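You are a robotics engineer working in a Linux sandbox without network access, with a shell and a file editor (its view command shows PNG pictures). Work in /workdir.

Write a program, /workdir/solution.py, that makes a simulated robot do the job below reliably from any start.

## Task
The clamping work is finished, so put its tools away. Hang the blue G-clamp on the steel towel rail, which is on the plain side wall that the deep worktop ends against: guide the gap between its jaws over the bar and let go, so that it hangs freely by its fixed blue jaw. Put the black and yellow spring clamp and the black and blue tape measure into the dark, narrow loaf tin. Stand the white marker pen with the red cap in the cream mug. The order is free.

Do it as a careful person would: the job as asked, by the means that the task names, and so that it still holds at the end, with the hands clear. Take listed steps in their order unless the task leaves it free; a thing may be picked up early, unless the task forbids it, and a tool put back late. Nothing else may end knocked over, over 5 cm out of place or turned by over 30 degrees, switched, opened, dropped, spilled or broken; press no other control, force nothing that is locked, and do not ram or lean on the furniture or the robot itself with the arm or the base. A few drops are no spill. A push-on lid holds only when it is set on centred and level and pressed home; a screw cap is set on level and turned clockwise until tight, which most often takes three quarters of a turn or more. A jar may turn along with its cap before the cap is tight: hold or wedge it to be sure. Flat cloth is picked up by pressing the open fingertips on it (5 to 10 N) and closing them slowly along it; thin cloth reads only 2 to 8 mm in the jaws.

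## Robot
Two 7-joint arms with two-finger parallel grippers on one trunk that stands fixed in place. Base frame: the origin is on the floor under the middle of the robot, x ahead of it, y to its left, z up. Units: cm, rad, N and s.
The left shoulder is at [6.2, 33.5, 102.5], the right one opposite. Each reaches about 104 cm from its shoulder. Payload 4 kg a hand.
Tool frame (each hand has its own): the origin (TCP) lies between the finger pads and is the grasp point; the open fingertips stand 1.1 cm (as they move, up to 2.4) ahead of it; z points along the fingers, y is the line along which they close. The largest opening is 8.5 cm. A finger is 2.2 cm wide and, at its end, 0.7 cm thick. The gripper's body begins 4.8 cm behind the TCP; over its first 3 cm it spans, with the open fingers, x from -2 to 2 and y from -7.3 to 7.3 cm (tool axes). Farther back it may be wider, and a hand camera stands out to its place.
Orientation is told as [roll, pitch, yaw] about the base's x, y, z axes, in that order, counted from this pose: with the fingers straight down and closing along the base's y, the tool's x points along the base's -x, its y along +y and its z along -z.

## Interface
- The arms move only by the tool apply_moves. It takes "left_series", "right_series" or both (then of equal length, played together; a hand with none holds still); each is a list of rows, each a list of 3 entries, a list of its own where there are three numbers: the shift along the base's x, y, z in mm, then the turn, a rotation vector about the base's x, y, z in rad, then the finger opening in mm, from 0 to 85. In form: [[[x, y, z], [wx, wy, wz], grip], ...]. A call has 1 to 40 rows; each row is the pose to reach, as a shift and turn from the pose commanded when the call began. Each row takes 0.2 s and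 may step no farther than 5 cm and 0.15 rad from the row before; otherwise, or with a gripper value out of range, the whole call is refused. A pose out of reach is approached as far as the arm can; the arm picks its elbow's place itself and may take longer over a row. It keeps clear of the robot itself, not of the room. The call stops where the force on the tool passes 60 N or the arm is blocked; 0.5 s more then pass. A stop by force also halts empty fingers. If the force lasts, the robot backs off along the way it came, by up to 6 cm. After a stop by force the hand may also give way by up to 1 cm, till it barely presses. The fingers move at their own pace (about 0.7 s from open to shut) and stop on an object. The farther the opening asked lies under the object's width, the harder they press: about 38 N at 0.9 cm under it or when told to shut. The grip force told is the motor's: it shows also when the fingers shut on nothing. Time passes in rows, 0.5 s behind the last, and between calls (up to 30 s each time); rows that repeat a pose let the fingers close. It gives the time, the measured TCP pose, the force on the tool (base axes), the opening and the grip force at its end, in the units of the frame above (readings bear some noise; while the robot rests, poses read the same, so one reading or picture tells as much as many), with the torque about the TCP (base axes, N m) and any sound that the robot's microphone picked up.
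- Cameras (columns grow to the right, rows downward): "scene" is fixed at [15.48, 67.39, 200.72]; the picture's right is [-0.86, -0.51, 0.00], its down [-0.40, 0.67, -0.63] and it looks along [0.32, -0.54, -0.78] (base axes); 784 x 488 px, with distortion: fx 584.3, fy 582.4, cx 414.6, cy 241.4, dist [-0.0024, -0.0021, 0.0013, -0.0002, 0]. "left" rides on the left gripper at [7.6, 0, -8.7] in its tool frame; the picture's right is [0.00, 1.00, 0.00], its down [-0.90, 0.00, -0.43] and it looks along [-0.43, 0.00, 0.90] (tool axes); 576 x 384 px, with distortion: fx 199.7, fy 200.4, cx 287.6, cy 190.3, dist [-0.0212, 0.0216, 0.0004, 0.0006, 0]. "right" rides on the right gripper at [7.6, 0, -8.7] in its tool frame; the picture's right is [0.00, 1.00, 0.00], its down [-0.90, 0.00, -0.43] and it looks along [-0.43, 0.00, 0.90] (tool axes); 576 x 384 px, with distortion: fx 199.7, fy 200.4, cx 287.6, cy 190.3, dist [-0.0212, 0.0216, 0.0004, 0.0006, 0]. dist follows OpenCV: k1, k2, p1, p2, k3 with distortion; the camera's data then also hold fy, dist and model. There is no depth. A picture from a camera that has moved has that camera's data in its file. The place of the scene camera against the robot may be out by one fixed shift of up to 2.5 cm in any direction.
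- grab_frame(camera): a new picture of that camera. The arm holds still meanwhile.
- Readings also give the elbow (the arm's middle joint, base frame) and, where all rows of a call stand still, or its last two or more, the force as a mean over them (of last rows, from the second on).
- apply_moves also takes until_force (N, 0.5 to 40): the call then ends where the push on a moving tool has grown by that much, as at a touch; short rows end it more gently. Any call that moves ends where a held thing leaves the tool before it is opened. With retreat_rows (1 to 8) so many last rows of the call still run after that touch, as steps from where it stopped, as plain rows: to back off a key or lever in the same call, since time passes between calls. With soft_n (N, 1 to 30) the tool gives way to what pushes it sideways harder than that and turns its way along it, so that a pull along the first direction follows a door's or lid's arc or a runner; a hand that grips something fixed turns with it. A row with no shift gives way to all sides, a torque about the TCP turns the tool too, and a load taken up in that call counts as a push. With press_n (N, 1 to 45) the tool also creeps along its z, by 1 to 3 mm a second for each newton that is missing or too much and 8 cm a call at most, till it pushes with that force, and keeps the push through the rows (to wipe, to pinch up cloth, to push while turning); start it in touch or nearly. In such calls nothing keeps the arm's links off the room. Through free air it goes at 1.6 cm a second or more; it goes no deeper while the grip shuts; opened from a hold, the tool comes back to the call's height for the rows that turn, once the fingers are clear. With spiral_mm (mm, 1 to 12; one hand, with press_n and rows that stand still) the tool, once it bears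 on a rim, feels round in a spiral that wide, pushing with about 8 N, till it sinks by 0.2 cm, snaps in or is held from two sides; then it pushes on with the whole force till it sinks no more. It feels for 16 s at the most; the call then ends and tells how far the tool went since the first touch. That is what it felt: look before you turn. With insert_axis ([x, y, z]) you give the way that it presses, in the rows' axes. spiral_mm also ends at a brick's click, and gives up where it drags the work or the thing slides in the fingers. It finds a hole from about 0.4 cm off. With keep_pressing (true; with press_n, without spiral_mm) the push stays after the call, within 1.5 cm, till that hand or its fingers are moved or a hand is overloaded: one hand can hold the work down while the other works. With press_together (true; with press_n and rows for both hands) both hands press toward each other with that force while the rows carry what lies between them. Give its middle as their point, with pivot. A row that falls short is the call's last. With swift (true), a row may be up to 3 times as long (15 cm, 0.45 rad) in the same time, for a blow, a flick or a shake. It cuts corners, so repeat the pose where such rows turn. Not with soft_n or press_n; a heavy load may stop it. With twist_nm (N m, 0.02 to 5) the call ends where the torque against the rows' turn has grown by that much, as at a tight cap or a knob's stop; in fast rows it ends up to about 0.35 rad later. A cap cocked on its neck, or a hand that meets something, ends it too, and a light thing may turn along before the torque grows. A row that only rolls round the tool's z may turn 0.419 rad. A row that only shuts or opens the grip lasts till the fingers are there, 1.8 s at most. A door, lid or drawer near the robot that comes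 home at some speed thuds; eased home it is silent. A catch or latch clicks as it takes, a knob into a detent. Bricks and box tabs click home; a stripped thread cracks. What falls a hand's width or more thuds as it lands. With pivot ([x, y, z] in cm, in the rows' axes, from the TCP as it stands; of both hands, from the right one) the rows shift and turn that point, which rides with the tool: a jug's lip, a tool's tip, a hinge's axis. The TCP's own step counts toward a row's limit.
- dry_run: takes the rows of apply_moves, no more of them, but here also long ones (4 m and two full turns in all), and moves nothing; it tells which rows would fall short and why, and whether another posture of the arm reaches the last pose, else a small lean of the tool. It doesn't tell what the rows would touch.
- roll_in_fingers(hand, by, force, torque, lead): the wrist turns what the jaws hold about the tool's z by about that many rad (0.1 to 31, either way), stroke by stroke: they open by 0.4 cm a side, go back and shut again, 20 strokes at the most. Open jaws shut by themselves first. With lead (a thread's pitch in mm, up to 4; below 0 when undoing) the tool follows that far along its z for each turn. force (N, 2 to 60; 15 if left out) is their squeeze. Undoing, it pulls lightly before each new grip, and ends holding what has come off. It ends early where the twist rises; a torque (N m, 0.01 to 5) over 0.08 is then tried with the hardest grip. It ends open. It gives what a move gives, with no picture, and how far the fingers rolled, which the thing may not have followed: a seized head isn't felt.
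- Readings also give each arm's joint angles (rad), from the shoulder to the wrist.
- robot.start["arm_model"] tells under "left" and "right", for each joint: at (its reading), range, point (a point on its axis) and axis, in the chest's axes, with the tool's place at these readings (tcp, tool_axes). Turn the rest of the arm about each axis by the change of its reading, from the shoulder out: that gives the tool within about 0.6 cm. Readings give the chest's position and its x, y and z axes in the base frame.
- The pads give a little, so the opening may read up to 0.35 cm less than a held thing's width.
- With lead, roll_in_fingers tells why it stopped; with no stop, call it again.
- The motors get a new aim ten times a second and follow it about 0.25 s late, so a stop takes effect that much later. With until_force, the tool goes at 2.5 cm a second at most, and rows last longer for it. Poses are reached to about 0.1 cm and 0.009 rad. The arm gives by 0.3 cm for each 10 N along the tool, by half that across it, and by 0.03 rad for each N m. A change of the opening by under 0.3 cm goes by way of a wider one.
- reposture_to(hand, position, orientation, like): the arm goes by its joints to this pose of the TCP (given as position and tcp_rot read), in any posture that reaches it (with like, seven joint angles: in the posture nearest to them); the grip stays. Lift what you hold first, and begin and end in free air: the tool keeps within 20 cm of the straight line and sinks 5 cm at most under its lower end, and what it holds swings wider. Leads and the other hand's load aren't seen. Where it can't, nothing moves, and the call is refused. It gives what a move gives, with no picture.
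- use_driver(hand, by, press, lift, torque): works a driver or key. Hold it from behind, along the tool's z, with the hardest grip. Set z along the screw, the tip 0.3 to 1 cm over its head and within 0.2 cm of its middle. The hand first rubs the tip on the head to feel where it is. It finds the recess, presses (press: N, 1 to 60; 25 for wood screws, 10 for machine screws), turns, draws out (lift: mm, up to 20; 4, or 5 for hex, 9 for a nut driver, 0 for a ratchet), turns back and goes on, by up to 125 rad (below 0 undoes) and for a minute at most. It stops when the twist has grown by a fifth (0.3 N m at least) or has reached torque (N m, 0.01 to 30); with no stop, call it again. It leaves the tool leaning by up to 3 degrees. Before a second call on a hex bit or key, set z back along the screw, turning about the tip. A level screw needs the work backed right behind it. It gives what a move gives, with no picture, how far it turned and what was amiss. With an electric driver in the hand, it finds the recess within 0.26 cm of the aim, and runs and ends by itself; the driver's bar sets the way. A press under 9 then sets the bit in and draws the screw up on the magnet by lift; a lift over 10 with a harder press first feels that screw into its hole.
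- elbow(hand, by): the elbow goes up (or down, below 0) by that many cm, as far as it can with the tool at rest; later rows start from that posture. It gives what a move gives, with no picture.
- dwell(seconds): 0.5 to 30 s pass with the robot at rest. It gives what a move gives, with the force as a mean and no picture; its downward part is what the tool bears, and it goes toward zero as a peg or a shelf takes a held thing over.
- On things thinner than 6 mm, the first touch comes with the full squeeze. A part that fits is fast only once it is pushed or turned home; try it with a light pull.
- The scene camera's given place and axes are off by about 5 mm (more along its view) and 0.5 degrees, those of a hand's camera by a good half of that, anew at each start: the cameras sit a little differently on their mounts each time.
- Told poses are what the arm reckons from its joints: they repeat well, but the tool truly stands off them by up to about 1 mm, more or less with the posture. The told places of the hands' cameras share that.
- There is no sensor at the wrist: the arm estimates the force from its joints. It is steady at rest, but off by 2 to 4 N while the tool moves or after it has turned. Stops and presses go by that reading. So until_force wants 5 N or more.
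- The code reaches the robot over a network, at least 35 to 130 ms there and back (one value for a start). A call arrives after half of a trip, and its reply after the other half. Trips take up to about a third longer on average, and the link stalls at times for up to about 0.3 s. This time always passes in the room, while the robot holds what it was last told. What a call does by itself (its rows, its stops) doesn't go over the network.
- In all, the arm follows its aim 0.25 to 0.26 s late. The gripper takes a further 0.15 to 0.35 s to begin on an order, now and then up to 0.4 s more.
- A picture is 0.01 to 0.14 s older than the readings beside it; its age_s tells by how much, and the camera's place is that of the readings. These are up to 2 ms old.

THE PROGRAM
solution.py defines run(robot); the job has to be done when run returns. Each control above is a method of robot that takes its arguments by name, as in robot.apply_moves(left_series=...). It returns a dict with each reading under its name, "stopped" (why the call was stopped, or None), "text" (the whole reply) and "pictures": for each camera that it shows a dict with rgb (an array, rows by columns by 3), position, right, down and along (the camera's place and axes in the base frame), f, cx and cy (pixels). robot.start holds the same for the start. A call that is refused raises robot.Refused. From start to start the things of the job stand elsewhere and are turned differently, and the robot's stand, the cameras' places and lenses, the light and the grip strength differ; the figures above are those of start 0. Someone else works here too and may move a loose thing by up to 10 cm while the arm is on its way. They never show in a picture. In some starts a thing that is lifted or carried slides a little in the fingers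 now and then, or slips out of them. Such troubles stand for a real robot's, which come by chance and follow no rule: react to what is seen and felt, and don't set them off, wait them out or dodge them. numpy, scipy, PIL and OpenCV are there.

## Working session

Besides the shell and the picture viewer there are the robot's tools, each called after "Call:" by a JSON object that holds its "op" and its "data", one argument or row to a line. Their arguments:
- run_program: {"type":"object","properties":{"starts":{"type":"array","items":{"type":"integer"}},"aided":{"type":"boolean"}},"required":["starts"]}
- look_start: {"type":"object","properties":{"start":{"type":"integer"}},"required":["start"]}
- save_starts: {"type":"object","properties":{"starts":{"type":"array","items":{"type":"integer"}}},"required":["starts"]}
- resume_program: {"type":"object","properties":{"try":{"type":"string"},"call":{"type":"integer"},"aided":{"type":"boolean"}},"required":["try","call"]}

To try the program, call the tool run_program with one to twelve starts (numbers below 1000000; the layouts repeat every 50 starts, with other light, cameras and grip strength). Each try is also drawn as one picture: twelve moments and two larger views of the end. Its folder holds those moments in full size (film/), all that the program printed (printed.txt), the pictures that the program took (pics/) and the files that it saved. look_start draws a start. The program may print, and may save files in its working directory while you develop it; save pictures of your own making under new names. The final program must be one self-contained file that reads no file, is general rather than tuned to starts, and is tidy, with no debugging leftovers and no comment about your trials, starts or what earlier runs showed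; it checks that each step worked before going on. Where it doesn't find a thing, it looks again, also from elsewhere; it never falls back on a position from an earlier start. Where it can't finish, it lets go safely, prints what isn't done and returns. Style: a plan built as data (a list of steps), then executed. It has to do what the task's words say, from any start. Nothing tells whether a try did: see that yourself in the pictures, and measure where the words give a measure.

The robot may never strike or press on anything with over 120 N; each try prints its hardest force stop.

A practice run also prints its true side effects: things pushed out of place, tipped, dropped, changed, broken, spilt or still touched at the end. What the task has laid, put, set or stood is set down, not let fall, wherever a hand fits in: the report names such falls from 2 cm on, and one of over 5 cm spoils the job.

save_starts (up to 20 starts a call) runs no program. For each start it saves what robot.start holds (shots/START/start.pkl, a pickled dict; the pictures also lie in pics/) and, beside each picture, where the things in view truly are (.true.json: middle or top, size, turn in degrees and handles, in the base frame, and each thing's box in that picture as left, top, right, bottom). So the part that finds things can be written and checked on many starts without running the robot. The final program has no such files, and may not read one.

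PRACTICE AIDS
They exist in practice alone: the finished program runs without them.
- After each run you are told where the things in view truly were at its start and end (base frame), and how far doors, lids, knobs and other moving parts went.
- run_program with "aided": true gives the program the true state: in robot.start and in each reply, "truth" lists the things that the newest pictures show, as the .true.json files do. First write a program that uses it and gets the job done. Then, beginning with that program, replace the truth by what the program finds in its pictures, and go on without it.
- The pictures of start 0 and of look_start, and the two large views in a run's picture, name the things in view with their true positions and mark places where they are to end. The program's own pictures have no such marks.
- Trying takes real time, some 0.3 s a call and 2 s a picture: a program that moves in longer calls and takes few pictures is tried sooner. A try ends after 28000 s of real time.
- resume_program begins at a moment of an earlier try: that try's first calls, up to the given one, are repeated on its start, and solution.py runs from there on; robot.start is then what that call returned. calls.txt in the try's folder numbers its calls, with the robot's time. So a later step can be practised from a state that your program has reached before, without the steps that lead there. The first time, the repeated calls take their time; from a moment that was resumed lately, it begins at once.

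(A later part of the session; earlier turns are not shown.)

Call:
{"op": "run_program", "data": {
  "starts": [2,5,29,23,25,17,37,22],
  "aided": true
}}

```text
start 2: the program crashed; ended at 361 s after 149 calls; force stops 0; side effects: none; picture: runs/020_start2/film.png
truly, at the start (base frame, cm): spring clamp middle [77.7, -0.2, 91.2], turned -90.0 degrees; loaf tin middle [89.0, 10.0, 93.5], turned -90.0 degrees; tape measure middle [76.0, 17.3, 93.3], turned 46.0 degrees; marker pen middle [76.3, 46.8, 90.9], turned -120.0 degrees; g clamp middle [83.9, -27.1, 91.3], turned -123.0 degrees; towel rail top [35.0, -67.5, 110.7], turned -90.0 degrees
truly, at the end (base frame, cm): spring clamp middle [77.7, -0.2, 91.2], turned -90.0 degrees; loaf tin middle [89.0, 10.0, 93.5], turned -90.0 degrees; tape measure middle [76.0, 17.3, 93.3], turned 46.0 degrees; marker pen middle [76.3, 46.8, 90.9], turned -120.0 degrees; mug top [87.0, 50.4, 90.7], turned -7.0 degrees; g clamp middle [18.0, -67.8, 103.3], turned 28.0 degrees; towel rail top [35.0, -67.5, 110.7], turned -90.0 degrees
truly, parts that move: spare battery release button turns from 0 (shut) to 14 (open) degrees: -0 at the start, -0 to -0 on the way, -0 at the end; spray bottle trigger turns from 0 (shut) to 20 (open) degrees: -0 at the start, -0 to -0 on the way, -0 at the end
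he towel rail
hang the G-clamp on the towel rail: no grasp of the G-clamp leads to the towel rail
hang the G-clamp on the towel rail: no grasp of the G-clamp leads to the towel rail
hang the G-clamp on the towel rail: no grasp of the G-clamp leads to the towel rail
sim time 361 pictures 34
Traceback (most recent call last):
  File "solution.py", line 2228, in run
    _run(_Spy(robot))
    ~~~~^^^^^^^^^^^^^
  File "solution.py", line 2143, in run
    if not job.carry_out(step):
           ~~~~~~~~~~~~~^^^^^^
  File "solution.py", line 2171, in g
    r = f(self, *a, **k)
  File "solution.py", line 1783, in carry_out
    step.action(self, *step.subjects)
    ~~~~~~~~~~~^^^^^^^^^^^^^^^^^^^^^^
  File "solution.py", line 2102, in put_away
    self.fetch(name, home)
    ~~~~~~~~~~^^^^^^^^^^^^
  File "solution.py", line 1967, in fetch
    stroke, hold = self.hover(name, home)
                   ~~~~~~~~~~^^^^^^^^^^^^
  File "solution.py", line 1946, in hover
    self.locate(name)
    ~~~~~~~~~~~^^^^^^
  File "solution.py", line 1896, in locate
    if name in self.scene.poses and self.eyes.spot(name, picture).match < SURE:
                                    ~~~~~~~~~~~~~~^^^^^^^^^^^^^^^
  File "solution.py", line 2172, in g
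    if after: after(self, r, *a, **k)
              ~~~~~^^^^^^^^^^^^^^^^^^
  File "solution.py", line 2202, in <lambda>
    _hook(Eyes, "spot", lambda e, r, name, p, *a: _say("   spot", p.tag, name, _ss(r), "d%.2f" % (displacement(SHAPES[name], e.scene.poses[name], r.pose))))
                                                                                                  ~~~~~~~~~~~~^^^^^^^^^^^^^^^^^^^^^^^^^^^^^^^^^^^^^^^^^^^
  File "solution.py", line 447, in displacement
    return min(np.linalg.norm(carry(each, shape.corners) - carry(start, shape.corners), axis=1).max() for each in ends)
  File "solution.py", line 447, in <genexpr>
    return min(np.linalg.norm(carry(each, shape.corners) - carry(start, shape.corners), axis=1).max() for each in ends)
                              ~~~~~^^^^^^^^^^^^^^^^^^^^^
  File "solution.py", line 104, in carry
    return points @ np.swapaxes(pose[..., :3, :3], -1, -2) + pose[..., None, :3, 3]
                                ~~~~^^^^^^^^^^^^^
TypeError: 'NoneType' object is not subscriptable

start 5: the program ran to its end; ended at 810 s after 358 calls; force stops 0; side effects: none; picture: runs/020_start5/film.png
truly, at the start (base frame, cm): spring clamp middle [64.3, 22.5, 91.2], turned -158.0 degrees; loaf tin middle [55.8, 41.7, 93.5], turned -45.0 degrees; tape measure middle [33.0, 41.8, 93.3], turned -128.0 degrees; marker pen middle [39.0, 54.6, 90.9], turned -154.0 degrees; mug top [25.7, 67.3, 90.7], turned 176.0 degrees; g clamp middle [79.7, 8.3, 91.3], turned -24.0 degrees; towel rail top [72.5, -51.2, 110.7], turned -45.0 degrees; 13 amp fuse middle [52.2, 57.6, 90.3], turned 35.0 degrees; mug middle [23.9, 67.5, 94.7], turned 176.0 degrees
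truly, at the end (base frame, cm): spring clamp middle [64.3, 22.5, 91.2], turned -158.0 degrees; loaf tin middle [55.8, 41.7, 93.5], turned -45.0 degrees; tape measure middle [33.0, 41.8, 93.3], turned -128.0 degrees; marker pen middle [39.0, 54.6, 90.9], turned -154.0 degrees; g clamp middle [72.5, -52.0, 103.2], turned -56.0 degrees; towel rail top [72.5, -51.2, 110.7], turned -45.0 degrees
truly, parts that move: spare battery release button turns from 0 (shut) to 14 (open) degrees: -0 at the start, -0 to -0 on the way, -0 at the end; meter dial turns from 0 (shut) to 165 (open) degrees: 0 at the start, 0 to 0 on the way, 0 at the end; spray bottle trigger turns from 0 (shut) to 20 (open) degrees: -0 at the start, -0 to -0 on the way, -0 at the end
hang the G-clamp on the towel rail: the right hand met something 2.4 cm before its aim
hang the G-clamp on the towel rail: the hands' cameras did not bear out the place of the rail
hang the G-clamp on the towel rail: the right hand met something 2.1 cm before its aim
hang the G-clamp on the towel rail: the right hand has no way to the towel rail in this grasp
hang the G-clamp on the towel rail: the G-clamp left the fingers
hang the G-clamp on the towel rail: the G-clamp left the fingers
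hang the G-clamp on the towel rail: the G-clamp left the fingers
hang the G-clamp on the towel rail: the G-clamp left the fingers
hang the G-clamp on the towel rail: the G-clamp left the fingers
take the hands clear: the left arm was stopped on its way and went back
hang the G-clamp on the towel rail: the right hand met something 6.5 cm before its aim
All the tools are put away.
sim time 810 pictures 83

start 29: the program ran to its end; ended at 410 s after 169 calls; force stops 0; side effects: g clamp on the floor; picture: runs/020_start29/film.png
truly, at the start (base frame, cm): spring clamp middle [52.7, 4.9, 91.2], turned -90.0 degrees; loaf tin middle [64.0, 15.0, 93.5], turned -90.0 degrees; tape measure middle [49.3, 19.0, 93.3], turned -90.0 degrees; marker pen middle [57.8, 41.5, 90.9], turned 177.0 degrees; mug top [63.3, 52.5, 90.7], turned -2.0 degrees; g clamp middle [54.7, -17.4, 91.3], turned 79.0 degrees; towel rail top [10.0, -62.5, 110.7], turned -90.0 degrees; support batten middle [75.5, -18.0, 92.2], turned -90.0 degrees
truly, at the end (base frame, cm): spring clamp middle [52.7, 4.9, 91.2], turned -90.0 degrees; loaf tin middle [64.0, 15.0, 93.5], turned -90.0 degrees; tape measure middle [49.3, 19.0, 93.3], turned -90.0 degrees; marker pen middle [57.8, 41.5, 90.9], turned 177.0 degrees; g clamp middle [33.2, -50.3, 0.9], turned -41.0 degrees; towel rail top [10.0, -62.5, 110.7], turned -90.0 degrees
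truly, parts that move: spare battery release button turns from 0 (shut) to 14 (open) degrees: -0 at the start, -0 to -0 on the way, -0 at the end; meter dial turns from 0 (shut) to 165 (open) degrees: 0 at the start, 0 to 0 on the way, 0 at the end; spray bottle trigger turns from 0 (shut) to 20 (open) degrees: -0 at the start, -0 to -0 on the way, -0 at the end
hang the G-clamp on the towel rail: the right hand has no way to the towel rail any more
hang the G-clamp on the towel rail: the G-clamp has shifted in the fingers
hang the G-clamp on the towel rail: the G-clamp left the fingers
hang the G-clamp on the towel rail: the G-clamp was not found
hang the G-clamp on the towel rail: the G-clamp was not found
hang the G-clamp on the towel rail: the G-clamp was not found
Not done: hang the G-clamp on the towel rail
sim time 410 pictures 48

start 23: the program ran to its end; ended at 254 s after 104 calls; force stops 0; side effects: none; picture: runs/020_start23/film.png
truly, at the start (base frame, cm): spring clamp middle [55.9, -3.9, 91.2], turned 87.0 degrees; loaf tin middle [69.0, 10.0, 93.5], turned -90.0 degrees; tape measure middle [55.6, 17.7, 93.3], turned -46.0 degrees; marker pen middle [55.4, 27.2, 90.9], turned -4.0 degrees; mug top [64.9, 52.8, 90.7], turned 4.0 degrees; g clamp middle [62.9, -30.3, 91.3], turned -148.0 degrees; towel rail top [15.0, -67.5, 110.7], turned -90.0 degrees
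truly, at the end (base frame, cm): spring clamp middle [55.9, -3.9, 91.2], turned 87.0 degrees; loaf tin middle [69.0, 10.0, 93.5], turned -90.0 degrees; tape measure middle [55.6, 17.7, 93.3], turned -46.0 degrees; marker pen middle [55.4, 27.2, 90.9], turned -4.0 degrees; mug top [64.9, 52.8, 90.7], turned 4.0 degrees; g clamp middle [16.7, -68.1, 103.3], turned 121.0 degrees; towel rail top [15.0, -67.5, 110.7], turned -90.0 degrees
truly, parts that move: spray bottle trigger turns from 0 (shut) to 20 (open) degrees: -0 at the start, -0 to -0 on the way, -0 at the end; spare battery release button turns from 0 (shut) to 14 (open) degrees: -0 at the start, -0 to -0 on the way, -0 at the end
hang the G-clamp on the towel rail: the G-clamp has shifted in the fingers
All the tools are put away.
sim time 254 pictures 24

start 25: the program ran to its end; ended at 478 s after 211 calls; force stops 0; side effects: none; picture: runs/020_start25/film.png
truly, at the start (base frame, cm): spring clamp middle [46.6, 35.1, 91.2], turned 145.0 degrees; loaf tin middle [45.2, 52.3, 93.5], turned -45.0 degrees; tape measure middle [30.6, 50.6, 93.3], turned -78.0 degrees; marker pen middle [19.4, 61.2, 90.9], turned 142.0 degrees; mug top [23.7, 70.9, 90.7], turned -44.0 degrees; g clamp middle [65.5, 21.3, 91.3], turned 136.0 degrees; towel rail top [61.9, -40.6, 110.7], turned -45.0 degrees; flat bit middle [60.0, 52.6, 90.3], turned -5.0 degrees; 13 amp fuse middle [41.6, 68.2, 90.3], turned 35.0 degrees; mug middle [24.9, 69.7, 94.7], turned -44.0 degrees; left batten screw middle [68.9, 44.9, 93.2], turned -45.0 degrees; scorched heating element middle [56.3, 68.4, 91.4], turned -75.0 degrees
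truly, at the end (base frame, cm): spring clamp middle [46.6, 35.1, 91.2], turned 145.0 degrees; loaf tin middle [45.2, 52.3, 93.5], turned -45.0 degrees; tape measure middle [30.6, 50.6, 93.3], turned -78.0 degrees; marker pen middle [19.4, 61.2, 90.9], turned 142.0 degrees; g clamp middle [66.6, -36.5, 103.2], turned -44.0 degrees; towel rail top [61.9, -40.6, 110.7], turned -45.0 degrees
truly, parts that move: meter dial turns from 0 (shut) to 165 (open) degrees: 0 at the start, 0 to 0 on the way, 0 at the end; cleaning cupboard left door turns from 0 (shut) to 100 (open) degrees: 0 at the start, 0 to 0 on the way, 0 at the end; spare battery release button turns from 0 (shut) to 14 (open) degrees: -0 at the start, -0 to -0 on the way, -0 at the end; spray bottle trigger turns from 0 (shut) to 20 (open) degrees: -0 at the start, -0 to -0 on the way, -0 at the end
hang the G-clamp on the towel rail: the right hand met something 3.7 cm before its aim
hang the G-clamp on the towel rail: the G-clamp has shifted in the fingers
hang the G-clamp on the towel rail: the right hand has no way to the towel rail any more
hang the G-clamp on the towel rail: the G-clamp has shifted in the fingers
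hang the G-clamp on the towel rail: the right hand has no way to the towel rail any more
hang the G-clamp on the towel rail: the G-clamp has shifted in the fingers
All the tools are put away.
sim time 478 pictures 53

start 17: the program ran to its end; ended at 299 s after 139 calls; force stops 0; side effects: none; picture: runs/020_start17/film.png
truly, at the start (base frame, cm): spring clamp middle [66.4, 13.9, 91.2], turned 145.0 degrees; loaf tin middle [62.9, 34.6, 93.5], turned -45.0 degrees; tape measure middle [49.5, 33.1, 93.3], turned -39.0 degrees; marker pen middle [45.3, 41.6, 90.9], turned 53.0 degrees; mug top [41.9, 54.0, 90.7], turned -45.0 degrees; g clamp middle [86.8, -2.0, 91.3], turned 114.0 degrees; towel rail top [79.5, -58.3, 110.7], turned -45.0 degrees
truly, at the end (base frame, cm): spring clamp middle [66.4, 13.9, 91.2], turned 145.0 degrees; loaf tin middle [62.9, 34.6, 93.5], turned -45.0 degrees; tape measure middle [49.5, 33.1, 93.3], turned -39.0 degrees; marker pen middle [45.3, 41.6, 90.9], turned 53.0 degrees; g clamp middle [80.2, -58.7, 103.2], turned 141.0 degrees; towel rail top [79.5, -58.3, 110.7], turned -45.0 degrees; mug middle [43.2, 52.7, 94.7], turned -45.0 degrees
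truly, parts that move: spare battery release button turns from 0 (shut) to 14 (open) degrees: -0 at the start, -0 to -0 on the way, -0 at the end; spray bottle trigger turns from 0 (shut) to 20 (open) degrees: -0 at the start, -0 to -0 on the way, -0 at the end
hang the G-clamp on the towel rail: the G-clamp is no longer where it was
hang the G-clamp on the towel rail: the right hand ended 9.0 cm and 0.10 rad off its aim
hang the G-clamp on the towel rail: the G-clamp left the fingers
hang the G-clamp on the towel rail: no grasp of the G-clamp leads to the towel rail
hang the G-clamp on the towel rail: no grasp of the G-clamp leads to the towel rail
hang the G-clamp on the towel rail: no grasp of the G-clamp leads to the towel rail
hang the G-clamp on the towel rail: the G-clamp left the fingers
hang the G-clamp on the towel rail: the left hand ended 7.9 cm and 0.09 rad off its aim
All the tools are put away.
sim time 299 pictures 33

start 37: the program ran to its end; ended at 307 s after 133 calls; force stops 0; side effects: none; picture: runs/020_start37/film.png
truly, at the start (base frame, cm): spring clamp middle [62.1, 19.5, 91.2], turned -45.0 degrees; loaf tin middle [62.9, 34.6, 93.5], turned -45.0 degrees; tape measure middle [52.0, 29.4, 93.3], turned 166.0 degrees; marker pen middle [41.3, 36.3, 90.9], turned 88.0 degrees; mug top [31.9, 58.3, 90.7], turned 102.0 degrees; g clamp middle [82.3, 5.7, 91.3], turned 111.0 degrees; towel rail top [79.5, -58.3, 110.7], turned -45.0 degrees; mug middle [31.5, 60.1, 94.7], turned 102.0 degrees; 13 amp fuse middle [59.3, 50.5, 90.3], turned 35.0 degrees
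truly, at the end (base frame, cm): spring clamp middle [62.1, 19.5, 91.2], turned -45.0 degrees; loaf tin middle [62.9, 34.6, 93.5], turned -45.0 degrees; tape measure middle [52.0, 29.4, 93.3], turned 166.0 degrees; marker pen middle [41.3, 36.3, 90.9], turned 88.0 degrees; g clamp middle [79.8, -58.7, 103.2], turned -57.0 degrees; towel rail top [79.5, -58.3, 110.7], turned -45.0 degrees; mug middle [31.5, 60.1, 94.7], turned 102.0 degrees
truly, parts that move: spare battery release button turns from 0 (shut) to 14 (open) degrees: -0 at the start, -0 to -0 on the way, -0 at the end; cleaning cupboard left door turns from 0 (shut) to 100 (open) degrees: 0 at the start, 0 to 0 on the way, 0 at the end
hang the G-clamp on the towel rail: the right hand has no way to the towel rail any more
All the tools are put away.
sim time 307 pictures 29

start 22: the program ran to its end; ended at 484 s after 210 calls; force stops 0; side effects: g clamp on the floor; picture: runs/020_start22/film.png
truly, at the start (base frame, cm): spring clamp middle [60.8, -4.0, 91.3], turned -65.0 degrees; loaf tin middle [74.0, 5.0, 93.5], turned -90.0 degrees; tape measure middle [62.8, 25.3, 93.3], turned 71.0 degrees; marker pen middle [67.1, 42.6, 90.9], turned -28.0 degrees; mug top [74.8, 32.6, 90.7], turned -91.0 degrees; g clamp middle [67.0, -33.0, 91.3], turned 79.0 degrees; towel rail top [20.0, -72.5, 110.7], turned -90.0 degrees
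truly, at the end (base frame, cm): spring clamp middle [60.8, -4.0, 91.3], turned -65.0 degrees; loaf tin middle [74.0, 5.0, 93.5], turned -90.0 degrees; tape measure middle [62.8, 25.3, 93.3], turned 71.0 degrees; marker pen middle [67.1, 42.6, 90.9], turned -28.0 degrees; mug top [74.8, 32.6, 90.7], turned -91.0 degrees; g clamp middle [31.7, -64.9, 0.9], turned -171.0 degrees; towel rail top [20.0, -72.5, 110.7], turned -90.0 degrees
truly, parts that move: spare battery release button turns from 0 (shut) to 14 (open) degrees: -0 at the start, -0 to -0 on the way, -0 at the end; spray bottle trigger turns from 0 (shut) to 20 (open) degrees: -0 at the start, -0 to -0 on the way, -0 at the end
hang the G-clamp on the towel rail: the G-clamp is no longer where it was
hang the G-clamp on the towel rail: the G-clamp has shifted in the fingers
hang the G-clamp on the towel rail: the left hand has no way to the towel rail in this grasp
set down what is held: the G-clamp has shifted in the fingers
hang the G-clamp on the towel rail: the G-clamp left the fingers
hang the G-clamp on the towel rail: the G-clamp was not found
hang the G-clamp on the towel rail: the G-clamp was not found
Not done: hang the G-clamp on the towel rail
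sim time 484 pictures 55
```

```bash
cd /workdir && ls && wc -l src/*.py && diff -rq src src_019; cat tr.sh; cat build.sh
```

```text
build.sh
dev.py
dev_hooks.py
ds1.py
e1.py
e2.py
e3.py
e4.py
ed.py
exp1.py
exp2.py
exp3.py
exp4.py
exp5.py
g40.sh
lib.py
mkres.py
mont.py
only_g.py
ov.py
pics
runs
shots
solution.py
src
src_019
start0
stats.py
stats2.py
study.py
t1.py
t10.py
t11.py
t2.py
t3.py
t4.py
t5.py
t6.py
t7.py
t8.py
t9.py
tab.py
tp1.py
tp2.py
tp3.py
tp4.py
tr.sh
tr1.py
tv1.py
tv2.py
tv3.py
tv4.py
view
xlib.py
   205 src/a_geometry.py
   161 src/b_robot.py
   154 src/c_shapes.py
   227 src/d_vision.py
    81 src/e_rail.py
   129 src/f_rig.py
   172 src/g_scene.py
   491 src/h_planner.py
   134 src/i_eyes.py
   398 src/j_job.py
  2152 total
Files src/c_shapes.py and src_019/c_shapes.py differ
Files src/g_scene.py and src_019/g_scene.py differ
Files src/h_planner.py and src_019/h_planner.py differ
Files src/i_eyes.py and src_019/i_eyes.py differ
#!/bin/bash
# tr.sh run [from] [to]
grep -v "viewpoint\|  spot\| look #\|scan #" $( [ -d runs/$1 ] && echo runs/$1 || echo runs/$1*)/trace.txt | awk -v a=${2:-0} -v b=${3:-9999} '$1>=a && $1<=b' | cut -c1-200 | awk '/repost/{n++; last=$0; next} {if(n){print last, "x" n; n=0} print}' | sed 's/  */ /g; s/apply_/mv/'
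#!/bin/bash
cd /workdir; cat src/*.py > solution.py
[ "$1" = dev ] && cat dev_hooks.py >> solution.py
[ -n "$2" ] && cat "$2" >> solution.py
python -c "import ast;ast.parse(open('solution.py').read())" && wc -l solution.py
```

```bash
cd /workdir && cat src/j_job.py
```

```text
# ------------------------------------------------------------------ the job

TOUCH = 9.0
ATTEMPTS = 5
RAIL_LOOKS = [(48, (0, 0.8, 0.6)), (34, (0.3, 1, 0.1)), (32, (-0.3, 0.5, 1)), (36, (-0.3, 1, 0.4)), (36, (0.3, 0.7, 0.8))]
HOME_LOOKS = {RAIL: [(0.8, 1, 0.3), (-0.8, 1, 0.3)], TIN: [(0, 0, 1), (0.3, 0.2, 1)], MUG: [(0.4, 0, 1), (-0.4, 0, 1)]}
# How far beyond its reckoned place of rest a load is lowered, and how far before it a touch is taken for that place.
LANDINGS = {RAIL: (1.5, 1.3), TIN: (0.7, 1.5), MUG: (1.2, 2.5), SPARE_PLACE: (2.0, 5.0)}
SQUARE = np.array([(x, y, 0) for x in (-1, 0, 1) for y in (-1, 0, 1)], float)


class Job:
    """Carries out the steps of the plan."""

    def __init__(self, robot):
        self.rig, self.scene = Rig(robot), Scene()
        self.planner, self.eyes = Planner(self.rig, self.scene), Eyes(self.rig, self.scene)
        self.ways_out = {hand: [] for hand in HANDS}
        self.rough, self.landings = {}, []

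    def carry_out(self, step):
        """Tries a step until it works, and tells whether it did."""
        for _ in range(ATTEMPTS):
            try:
                for hand in HANDS:
                    self.withdraw(hand)
                step.action(self, *step.subjects)
                return True
            except Setback as setback:
                print(f"{step.title}: {setback}")
                if isinstance(setback, Dropped):
                    self.scene.last_seen[setback.name] = setback.pose
                if isinstance(setback, DeadEnd):
                    break
        return False

    # Moving

    def is_near(self, stroke):
        distance, angle = apart(self.rig.tool(stroke.hand), stroke.keys[0])
        return distance < 4 and angle < 0.25 and abs(self.rig.joints(stroke.hand) - stroke.posture).max() < 0.4

    def go(self, stroke):
        """Brings a hand to the beginning of a stroke."""
        if self.is_near(stroke):
            if max(np.array(apart(self.rig.tool(stroke.hand), stroke.keys[0])) * [1, 15]) > 0.3:
                self.rig.slide(stroke.hand, stroke.keys[:1])
            return
        route = self.planner.route(stroke.hand, stroke.posture)
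        if route is None:
            raise Setback(f"no free way was found for the {stroke.hand} arm")
        self.rig.swing(stroke.hand, route, stroke.keys[0])

    def park(self, hand):
        """Parks an arm, and first the other one if that is in its way."""
        if self.planner.route(hand, PARKED) is None:
            self.go(self.planner.parked[other(hand)])
        self.go(self.planner.parked[hand])

    def open_free_hands(self):
        for hand in HANDS:
            if hand not in self.rig.loads:
                self.rig.set_grip(hand, WIDE_OPEN)

    def feel(self, hand, pose, leeway=0.5, step=1.0, touch=TOUCH):
        """Moves in where it may touch, noting the way out; a touch is welcome only within leeway of the pose."""
        self.ways_out[hand].insert(0, self.rig.tool(hand))
        touched = self.rig.slide(hand, [pose], step, touch)
        short = apart(self.rig.tool(hand), pose)[0]
        if touched and short > leeway:
            raise Setback(f"the {hand} hand met something {short:.1f} cm before its aim")
        return touched

    def withdraw(self, hand):
        """Takes a hand's way out; if that is cut short, its end is kept for one more try."""
        way = self.ways_out[hand]
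        if way:
            self.ways_out[hand] = way[1:][-1:]
            self.rig.slide(hand, way, step=1.5)
            self.ways_out[hand] = []

    def view(self, points, distance, direction, leeway=np.pi, **options):
        """Takes a picture of the points with the hand that is best placed for it, an empty one if possible."""
        self.open_free_hands()
        strokes = [self.planner.viewpoint(hand, points, distance, direction, leeway) for hand in HANDS]
        weights = {hand: SHAPES[load.name].weight for hand, load in self.rig.loads.items()}
        stroke = min(filter(None, strokes), key=lambda stroke: stroke.cost + 0.4 * weights.get(stroke.hand, 0), default=None)
        if stroke:
            self.go(stroke)
            return self.rig.look(stroke.hand, **options)

    # Finding things

    def survey(self):
        """Gets a rough idea of the room from the scene camera, with the arms in two places."""
        for _ in range(2):
            picture = self.rig.look("scene")
            self.eyes.scan(picture, WITHIN_REACH)
            if self.scene.rail is None:
                self.eyes.add_rail_view(picture, afresh=True)
            self.stand_clear()
        self.rough = dict(self.scene.poses)

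    def look_round(self):
        """Seeks the rail with the hands' cameras, from the middle of the room outward."""
        for heading in np.radians([-60, -110, -20, 60, 110, 20]):
            outward = turn(Z, heading)
            points = carry(shift(30, 0, 110) @ outward @ shift(55 * X), 15 * SQUARE)
            picture = self.view(points, 55, 0.8 * Z - outward[:3, 0], masking_loads=True)
            if picture and self.eyes.add_rail_view(picture, afresh=True):
                return
        raise Setback("the rail was not seen in any direction")

    def locate_rail(self):
        """Fixes the rail from three near views."""
        if not self.eyes.rail_views:
            self.look_round()
        good = 0
        for distance, direction in RAIL_LOOKS:
            picture = self.view(self.scene.landmarks(RAIL), distance, self.scene.rail[:3, :3] @ direction, masking_loads=True)
            if picture and self.eyes.add_rail_view(picture, afresh=good < 2):
                good += 1
            if good == 3:
                self.scene.doubted.discard(RAIL)
                return
        self.eyes.rail_views = []
        raise Setback("the hands' cameras did not bear out the place of the rail")

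    def locate(self, name):
        """Fixes a resting thing from above, searching for it if it is not where it was thought to be."""
        if name == RAIL:
            return self.locate_rail()
        for place in self.search_places(name):
            if name in self.scene.poses:
                picture = self.view(self.scene.landmarks(name), 32, Z, leeway=0.6)
            else:
                picture = self.view(np.r_[place, WORKTOP] + 12 * SQUARE, 42, Z)
            if picture is None:
                continue
            if name in self.scene.poses and self.eyes.spot(name, picture).match < SURE:
                self.scene.forget(name)
            self.eyes.scan(picture, place + 28 * SQUARE[:, :2])
            if name in self.eyes.refresh(picture):
                return
        raise DeadEnd(f"the {name} was not found")

    def search_places(self, name):
        """Where to look for a thing: where it is thought to be, else ever farther from where it was last seen."""
        known = [self.scene.last_seen[name]] if name in self.scene.last_seen else list(self.scene.poses.values())
        origin = np.mean([pose[:2, 3] for pose in known] or [(60, 0)], axis=0)
        places = [origin] + sorted(WITHIN_REACH, key=lambda place: np.linalg.norm(place - origin))
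        if name not in self.scene.poses:
            self.eyes.scan(self.rig.look("scene"), WITHIN_REACH)
        for _ in range(8):
            yield self.scene.poses[name][:2, 3] if name in self.scene.poses else places.pop(0)

    def check_place(self, name, pictures):
        """Makes sure that a thing still rests where it did, with the scene camera if the pictures do not show it."""
        stays = self.eyes.confirm(name, pictures, 1.0)
        if stays is None:
            stays = self.eyes.confirm(name, [self.rig.look("scene")], 2.2)
        if stays is False:
            self.scene.doubted.add(name)
            raise Setback(f"the {name} is no longer where it was")

    def locate_things(self):
        """Fixes every thing with a hand's camera, and learns from that how far the scene camera is out."""
        self.scene.doubted |= set(SEEK_ORDER)
        for name in sorted(SEEK_ORDER, key=lambda name: (name not in self.scene.poses, name != TIN)):
            if name in self.scene.doubted:
                self.locate(name)
            errors = [self.scene.poses[each][:3, 3] - pose[:3, 3] for each, pose in self.rough.items()
                      if each in self.scene.poses and each not in self.scene.doubted]
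            if len(errors) > 2:
                self.rig.scene_shift = np.median(errors, axis=0) * [1, 1, 0]

    # Taking hold

    def hover(self, name, home):
        """Brings a hand over a thing and looks, until the planned grasp fits what it sees."""
        for _ in range(4):
            stroke, hold = self.planner.pick(name, home)
            planned = self.scene.poses[name]
            self.park(other(stroke.hand))
            self.go(stroke)
            picture = self.rig.look(stroke.hand)
            self.eyes.refresh(picture, reach=35)
            sighting = self.eyes.spot(name, picture)
            if sighting.match < SURE or sighting.visible < 0.5:
                self.locate(name)
                continue
            self.scene.move(name, sighting.pose)
            stroke.keys = sighting.pose @ inverse(planned) @ stroke.keys
            if displacement(SHAPES[name], planned, sighting.pose) < 2 and self.planner.still_clear(stroke, name):
                return stroke, hold
        raise Setback(f"the {name} was never where the hand had aimed")

    def pinch(self, stroke, name):
        """Shuts the fingers, and opens them again if they do not stop at the thing's width."""
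        self.rig.set_grip(stroke.hand, 0.0)
        width = self.rig.opening(stroke.hand)
        if not -0.75 < width - stroke.width < 0.6:
            self.rig.set_grip(stroke.hand, stroke.opening)
            raise Setback(f"the fingers shut to {width:.1f} cm where the {name} should be {stroke.width:.1f} cm wide")
        return width

    def fetch(self, name, home):
        """Picks a thing up from the worktop."""
        self.scene.doubted.add(name)
        self.open_free_hands()
        stroke, hold = self.hover(name, home)
        hand, (_, near, grasp, *rising, high) = stroke.hand, stroke.keys
        self.rig.set_grip(hand, stroke.opening)
        self.feel(hand, near)
        self.check_place(name, [self.rig.look(hand)])
        self.planner.tried_holds.append((name, hold))
        self.feel(hand, grasp, leeway=0.7, step=0.4)
        width = self.pinch(stroke, name)
        self.scene.spare_places[name] = self.scene.poses.pop(name)
        self.rig.loads[hand] = Load(name, hold)
        self.ways_out[hand] = [high]
        self.rig.slide(hand, rising, step=1.0)
        if abs(self.rig.opening(hand) - width) > 0.45:
            self.rig.slide(hand, rising[::-1] + [grasp], 1.0, TOUCH)
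            del self.rig.loads[hand]
            self.rig.set_grip(hand, stroke.opening)
            raise Setback(f"the {name} turned in the fingers and was laid down again")
        self.withdraw(hand)

    def hand_over(self, giving, taking, hold):
        """Passes a thing to the other hand, for a grasp that suits its home."""
        giver, taker = giving.hand, taking.hand
        name, planned = self.rig.loads[giver].name, taking.keys[1] @ hold
        self.open_free_hands()
        self.go(giving)
        self.go(taking)
        self.eyes.fit_load(giver, [self.rig.look(hand) for hand in HANDS])
        if displacement(SHAPES[name], planned, self.rig.held(giver)) > 3:
            raise Setback(f"the {name} has shifted in the fingers")
        before, grasp = self.rig.held(giver) @ inverse(planned) @ taking.keys
        self.rig.set_grip(taker, taking.opening)
        self.feel(taker, before)
        self.feel(taker, grasp, leeway=0.8)
        self.pinch(taking, name)
        self.rig.loads = {taker: Load(name, hold)}
        self.ways_out = {taker: [], giver: [giving.keys[1]]}
        self.rig.set_grip(giver, giving.opening)
        self.withdraw(giver)

    # Putting down

    def plan_delivery(self, home):
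        """The stroke that takes the load home, after passing it between the hands where that is better."""
        for passes_left in (2, 1, 0):
            hand, = self.rig.loads
            self.park(other(hand))
            self.eyes.fit_load(hand, [self.rig.look(hand)])
            stroke = self.planner.place(hand, home)
            limit = stroke.cost if stroke else np.inf
            passing = self.planner.handover(hand, home, limit) if passes_left and limit > HANDOVER_COST + 1.5 else None
            if not passing:
                break
            self.hand_over(*passing)
        if not stroke:
            raise DeadEnd(f"the {hand} hand has no way to the {home} in this grasp")
        return stroke

    def post_watcher(self, stroke, home):
        """Has the free hand look across the plane in which the load can slip, at the load and its home."""
        watcher, load = other(stroke.hand), self.rig.loads[stroke.hand]
        points = np.vstack([carry(self.rig.held(stroke.hand), SHAPES[load.name].middles[::2]), self.scene.landmarks(home)])
        across = stroke.keys[0][:3, 1] * [1, 1, 0]
        across *= np.sign(across @ (self.rig.arms[watcher].shoulder - points.mean(axis=0)))
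        self.open_free_hands()
        post = self.planner.viewpoint(watcher, points, 36, across + 0.9 * Z, beside=stroke)
        if post:
            self.go(post)

    def line_up(self, stroke, home):
        """Brings the load before its home and corrects its aim by what the cameras show there."""
        hand = stroke.hand
        self.go(stroke)
        if home in SHAPES:
            self.post_watcher(stroke, home)
        for _ in range(4):
            pictures = [self.rig.look(each) for each in HANDS]
            self.eyes.fit_load(hand, pictures)
            if home in SHAPES:
                self.check_place(home, pictures)
            stroke = self.planner.place(hand, home, stroke)
            if not stroke:
                raise Setback(f"the {hand} hand has no way to the {home} any more")
            arrived = self.is_near(stroke)
            self.go(stroke)
            if arrived:
                return stroke
        raise Setback("the load kept shifting in the fingers")

    def let_go(self, stroke, home):
        """Lowers the load until it is borne, opens the fingers and draws the hand back."""
        hand, (_, entry, low, rest, back, away) = stroke.hand, stroke.keys
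        name, (beyond, early) = self.rig.loads[hand].name, LANDINGS[home]
        early += 0.6 * self.landings.count(name) * (home != RAIL)
        self.landings.append(name)
        self.scene.doubted.add(home)
        self.feel(hand, entry)
        self.feel(hand, low)
        borne = self.feel(hand, shift(-beyond * Z) @ rest, leeway=beyond + early, step=0.2, touch=6.0)
        if home == RAIL and not borne:
            raise Setback("the rail did not take the clamp's weight")
        if home in SHAPES:
            self.check_place(home, [self.rig.look(each) for each in HANDS])
        self.scene.doubted.discard(home)
        self.scene.poses[name] = self.scene.last_seen[name] = self.rig.held(hand)
        self.scene.homes[name] = home
        del self.rig.loads[hand]
        self.ways_out[hand] = [self.rig.tool(hand) @ inverse(rest) @ back, away]
        self.rig.set_grip(hand, stroke.opening)
        self.withdraw(hand)

    def deliver(self, home):
        self.let_go(self.line_up(self.plan_delivery(home), home), home)

    def is_home(self, name, home):
        """Looks whether a thing that was last seen near its home is there, from a second side if need be."""
        frame = self.scene.rail if home == RAIL else self.scene.poses[home]
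        if name in self.scene.last_seen and np.linalg.norm((self.scene.last_seen[name] - frame)[:2, 3]) < 16:
            for direction in HOME_LOOKS[home]:
                points = self.scene.landmarks(name if home == RAIL and name in self.scene.poses else home)
                picture = self.view(points, 30, frame[:3, :3] @ direction)
                if picture and self.eyes.at_home(name, home, picture):
                    return True
        self.scene.forget(name)
        return False

    # The steps of the plan

    def put_away(self, name, home):
        if home in self.scene.doubted or (home in SHAPES and home not in self.scene.poses):
            self.locate(home)
        if not self.rig.loads:
            if (name in self.scene.homes or name not in self.scene.poses) and self.is_home(name, home):
                return
            if name in self.scene.doubted or name not in self.scene.poses:
                self.locate(name)
            self.fetch(name, home)
        self.deliver(home)
        if not self.is_home(name, home):
            raise Setback(f"the pictures do not show the {name} at the {home}")

    def empty_hands(self):
        """Sets down what is still held, where it was taken from."""
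        for name in [load.name for load in self.rig.loads.values()]:
            self.deliver(SPARE_PLACE)
            self.scene.forget(name)

    def stand_clear(self):
        for hand in HANDS:
            self.park(hand)


@dataclass
class Step:
    title: str
    action: callable
    subjects: tuple = ()


PLAN = [
    Step("survey the room", Job.survey),
    Step("locate the towel rail", Job.locate_rail),
    Step("locate the things on the worktop", Job.locate_things),
    Step("hang the G-clamp on the towel rail", Job.put_away, (G_CLAMP, RAIL)),
    Step("put the spring clamp into the loaf tin", Job.put_away, (SPRING_CLAMP, TIN)),
    Step("put the tape measure into the loaf tin", Job.put_away, (TAPE, TIN)),
    Step("stand the marker pen in the mug", Job.put_away, (MARKER, MUG)),
    Step("take the hands clear", Job.stand_clear),
]
LET_GO_SAFELY = Step("set down what is held", Job.empty_hands)


def run(robot):
    job, waiting = Job(robot), PLAN
    for _ in range(3):
        failed = []
        for step in waiting:
            if not job.carry_out(step):
                failed.append(step)
                if not job.carry_out(LET_GO_SAFELY):
                    print("Not done:", "; ".join(each.title for each in [LET_GO_SAFELY] + waiting[waiting.index(step):]))
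                    return
        if not failed:
            print("All the tools are put away.")
            return
        waiting = [step for step in PLAN if step in failed or step is PLAN[-1]]
    print("Not done:", "; ".join(step.title for step in failed))
```

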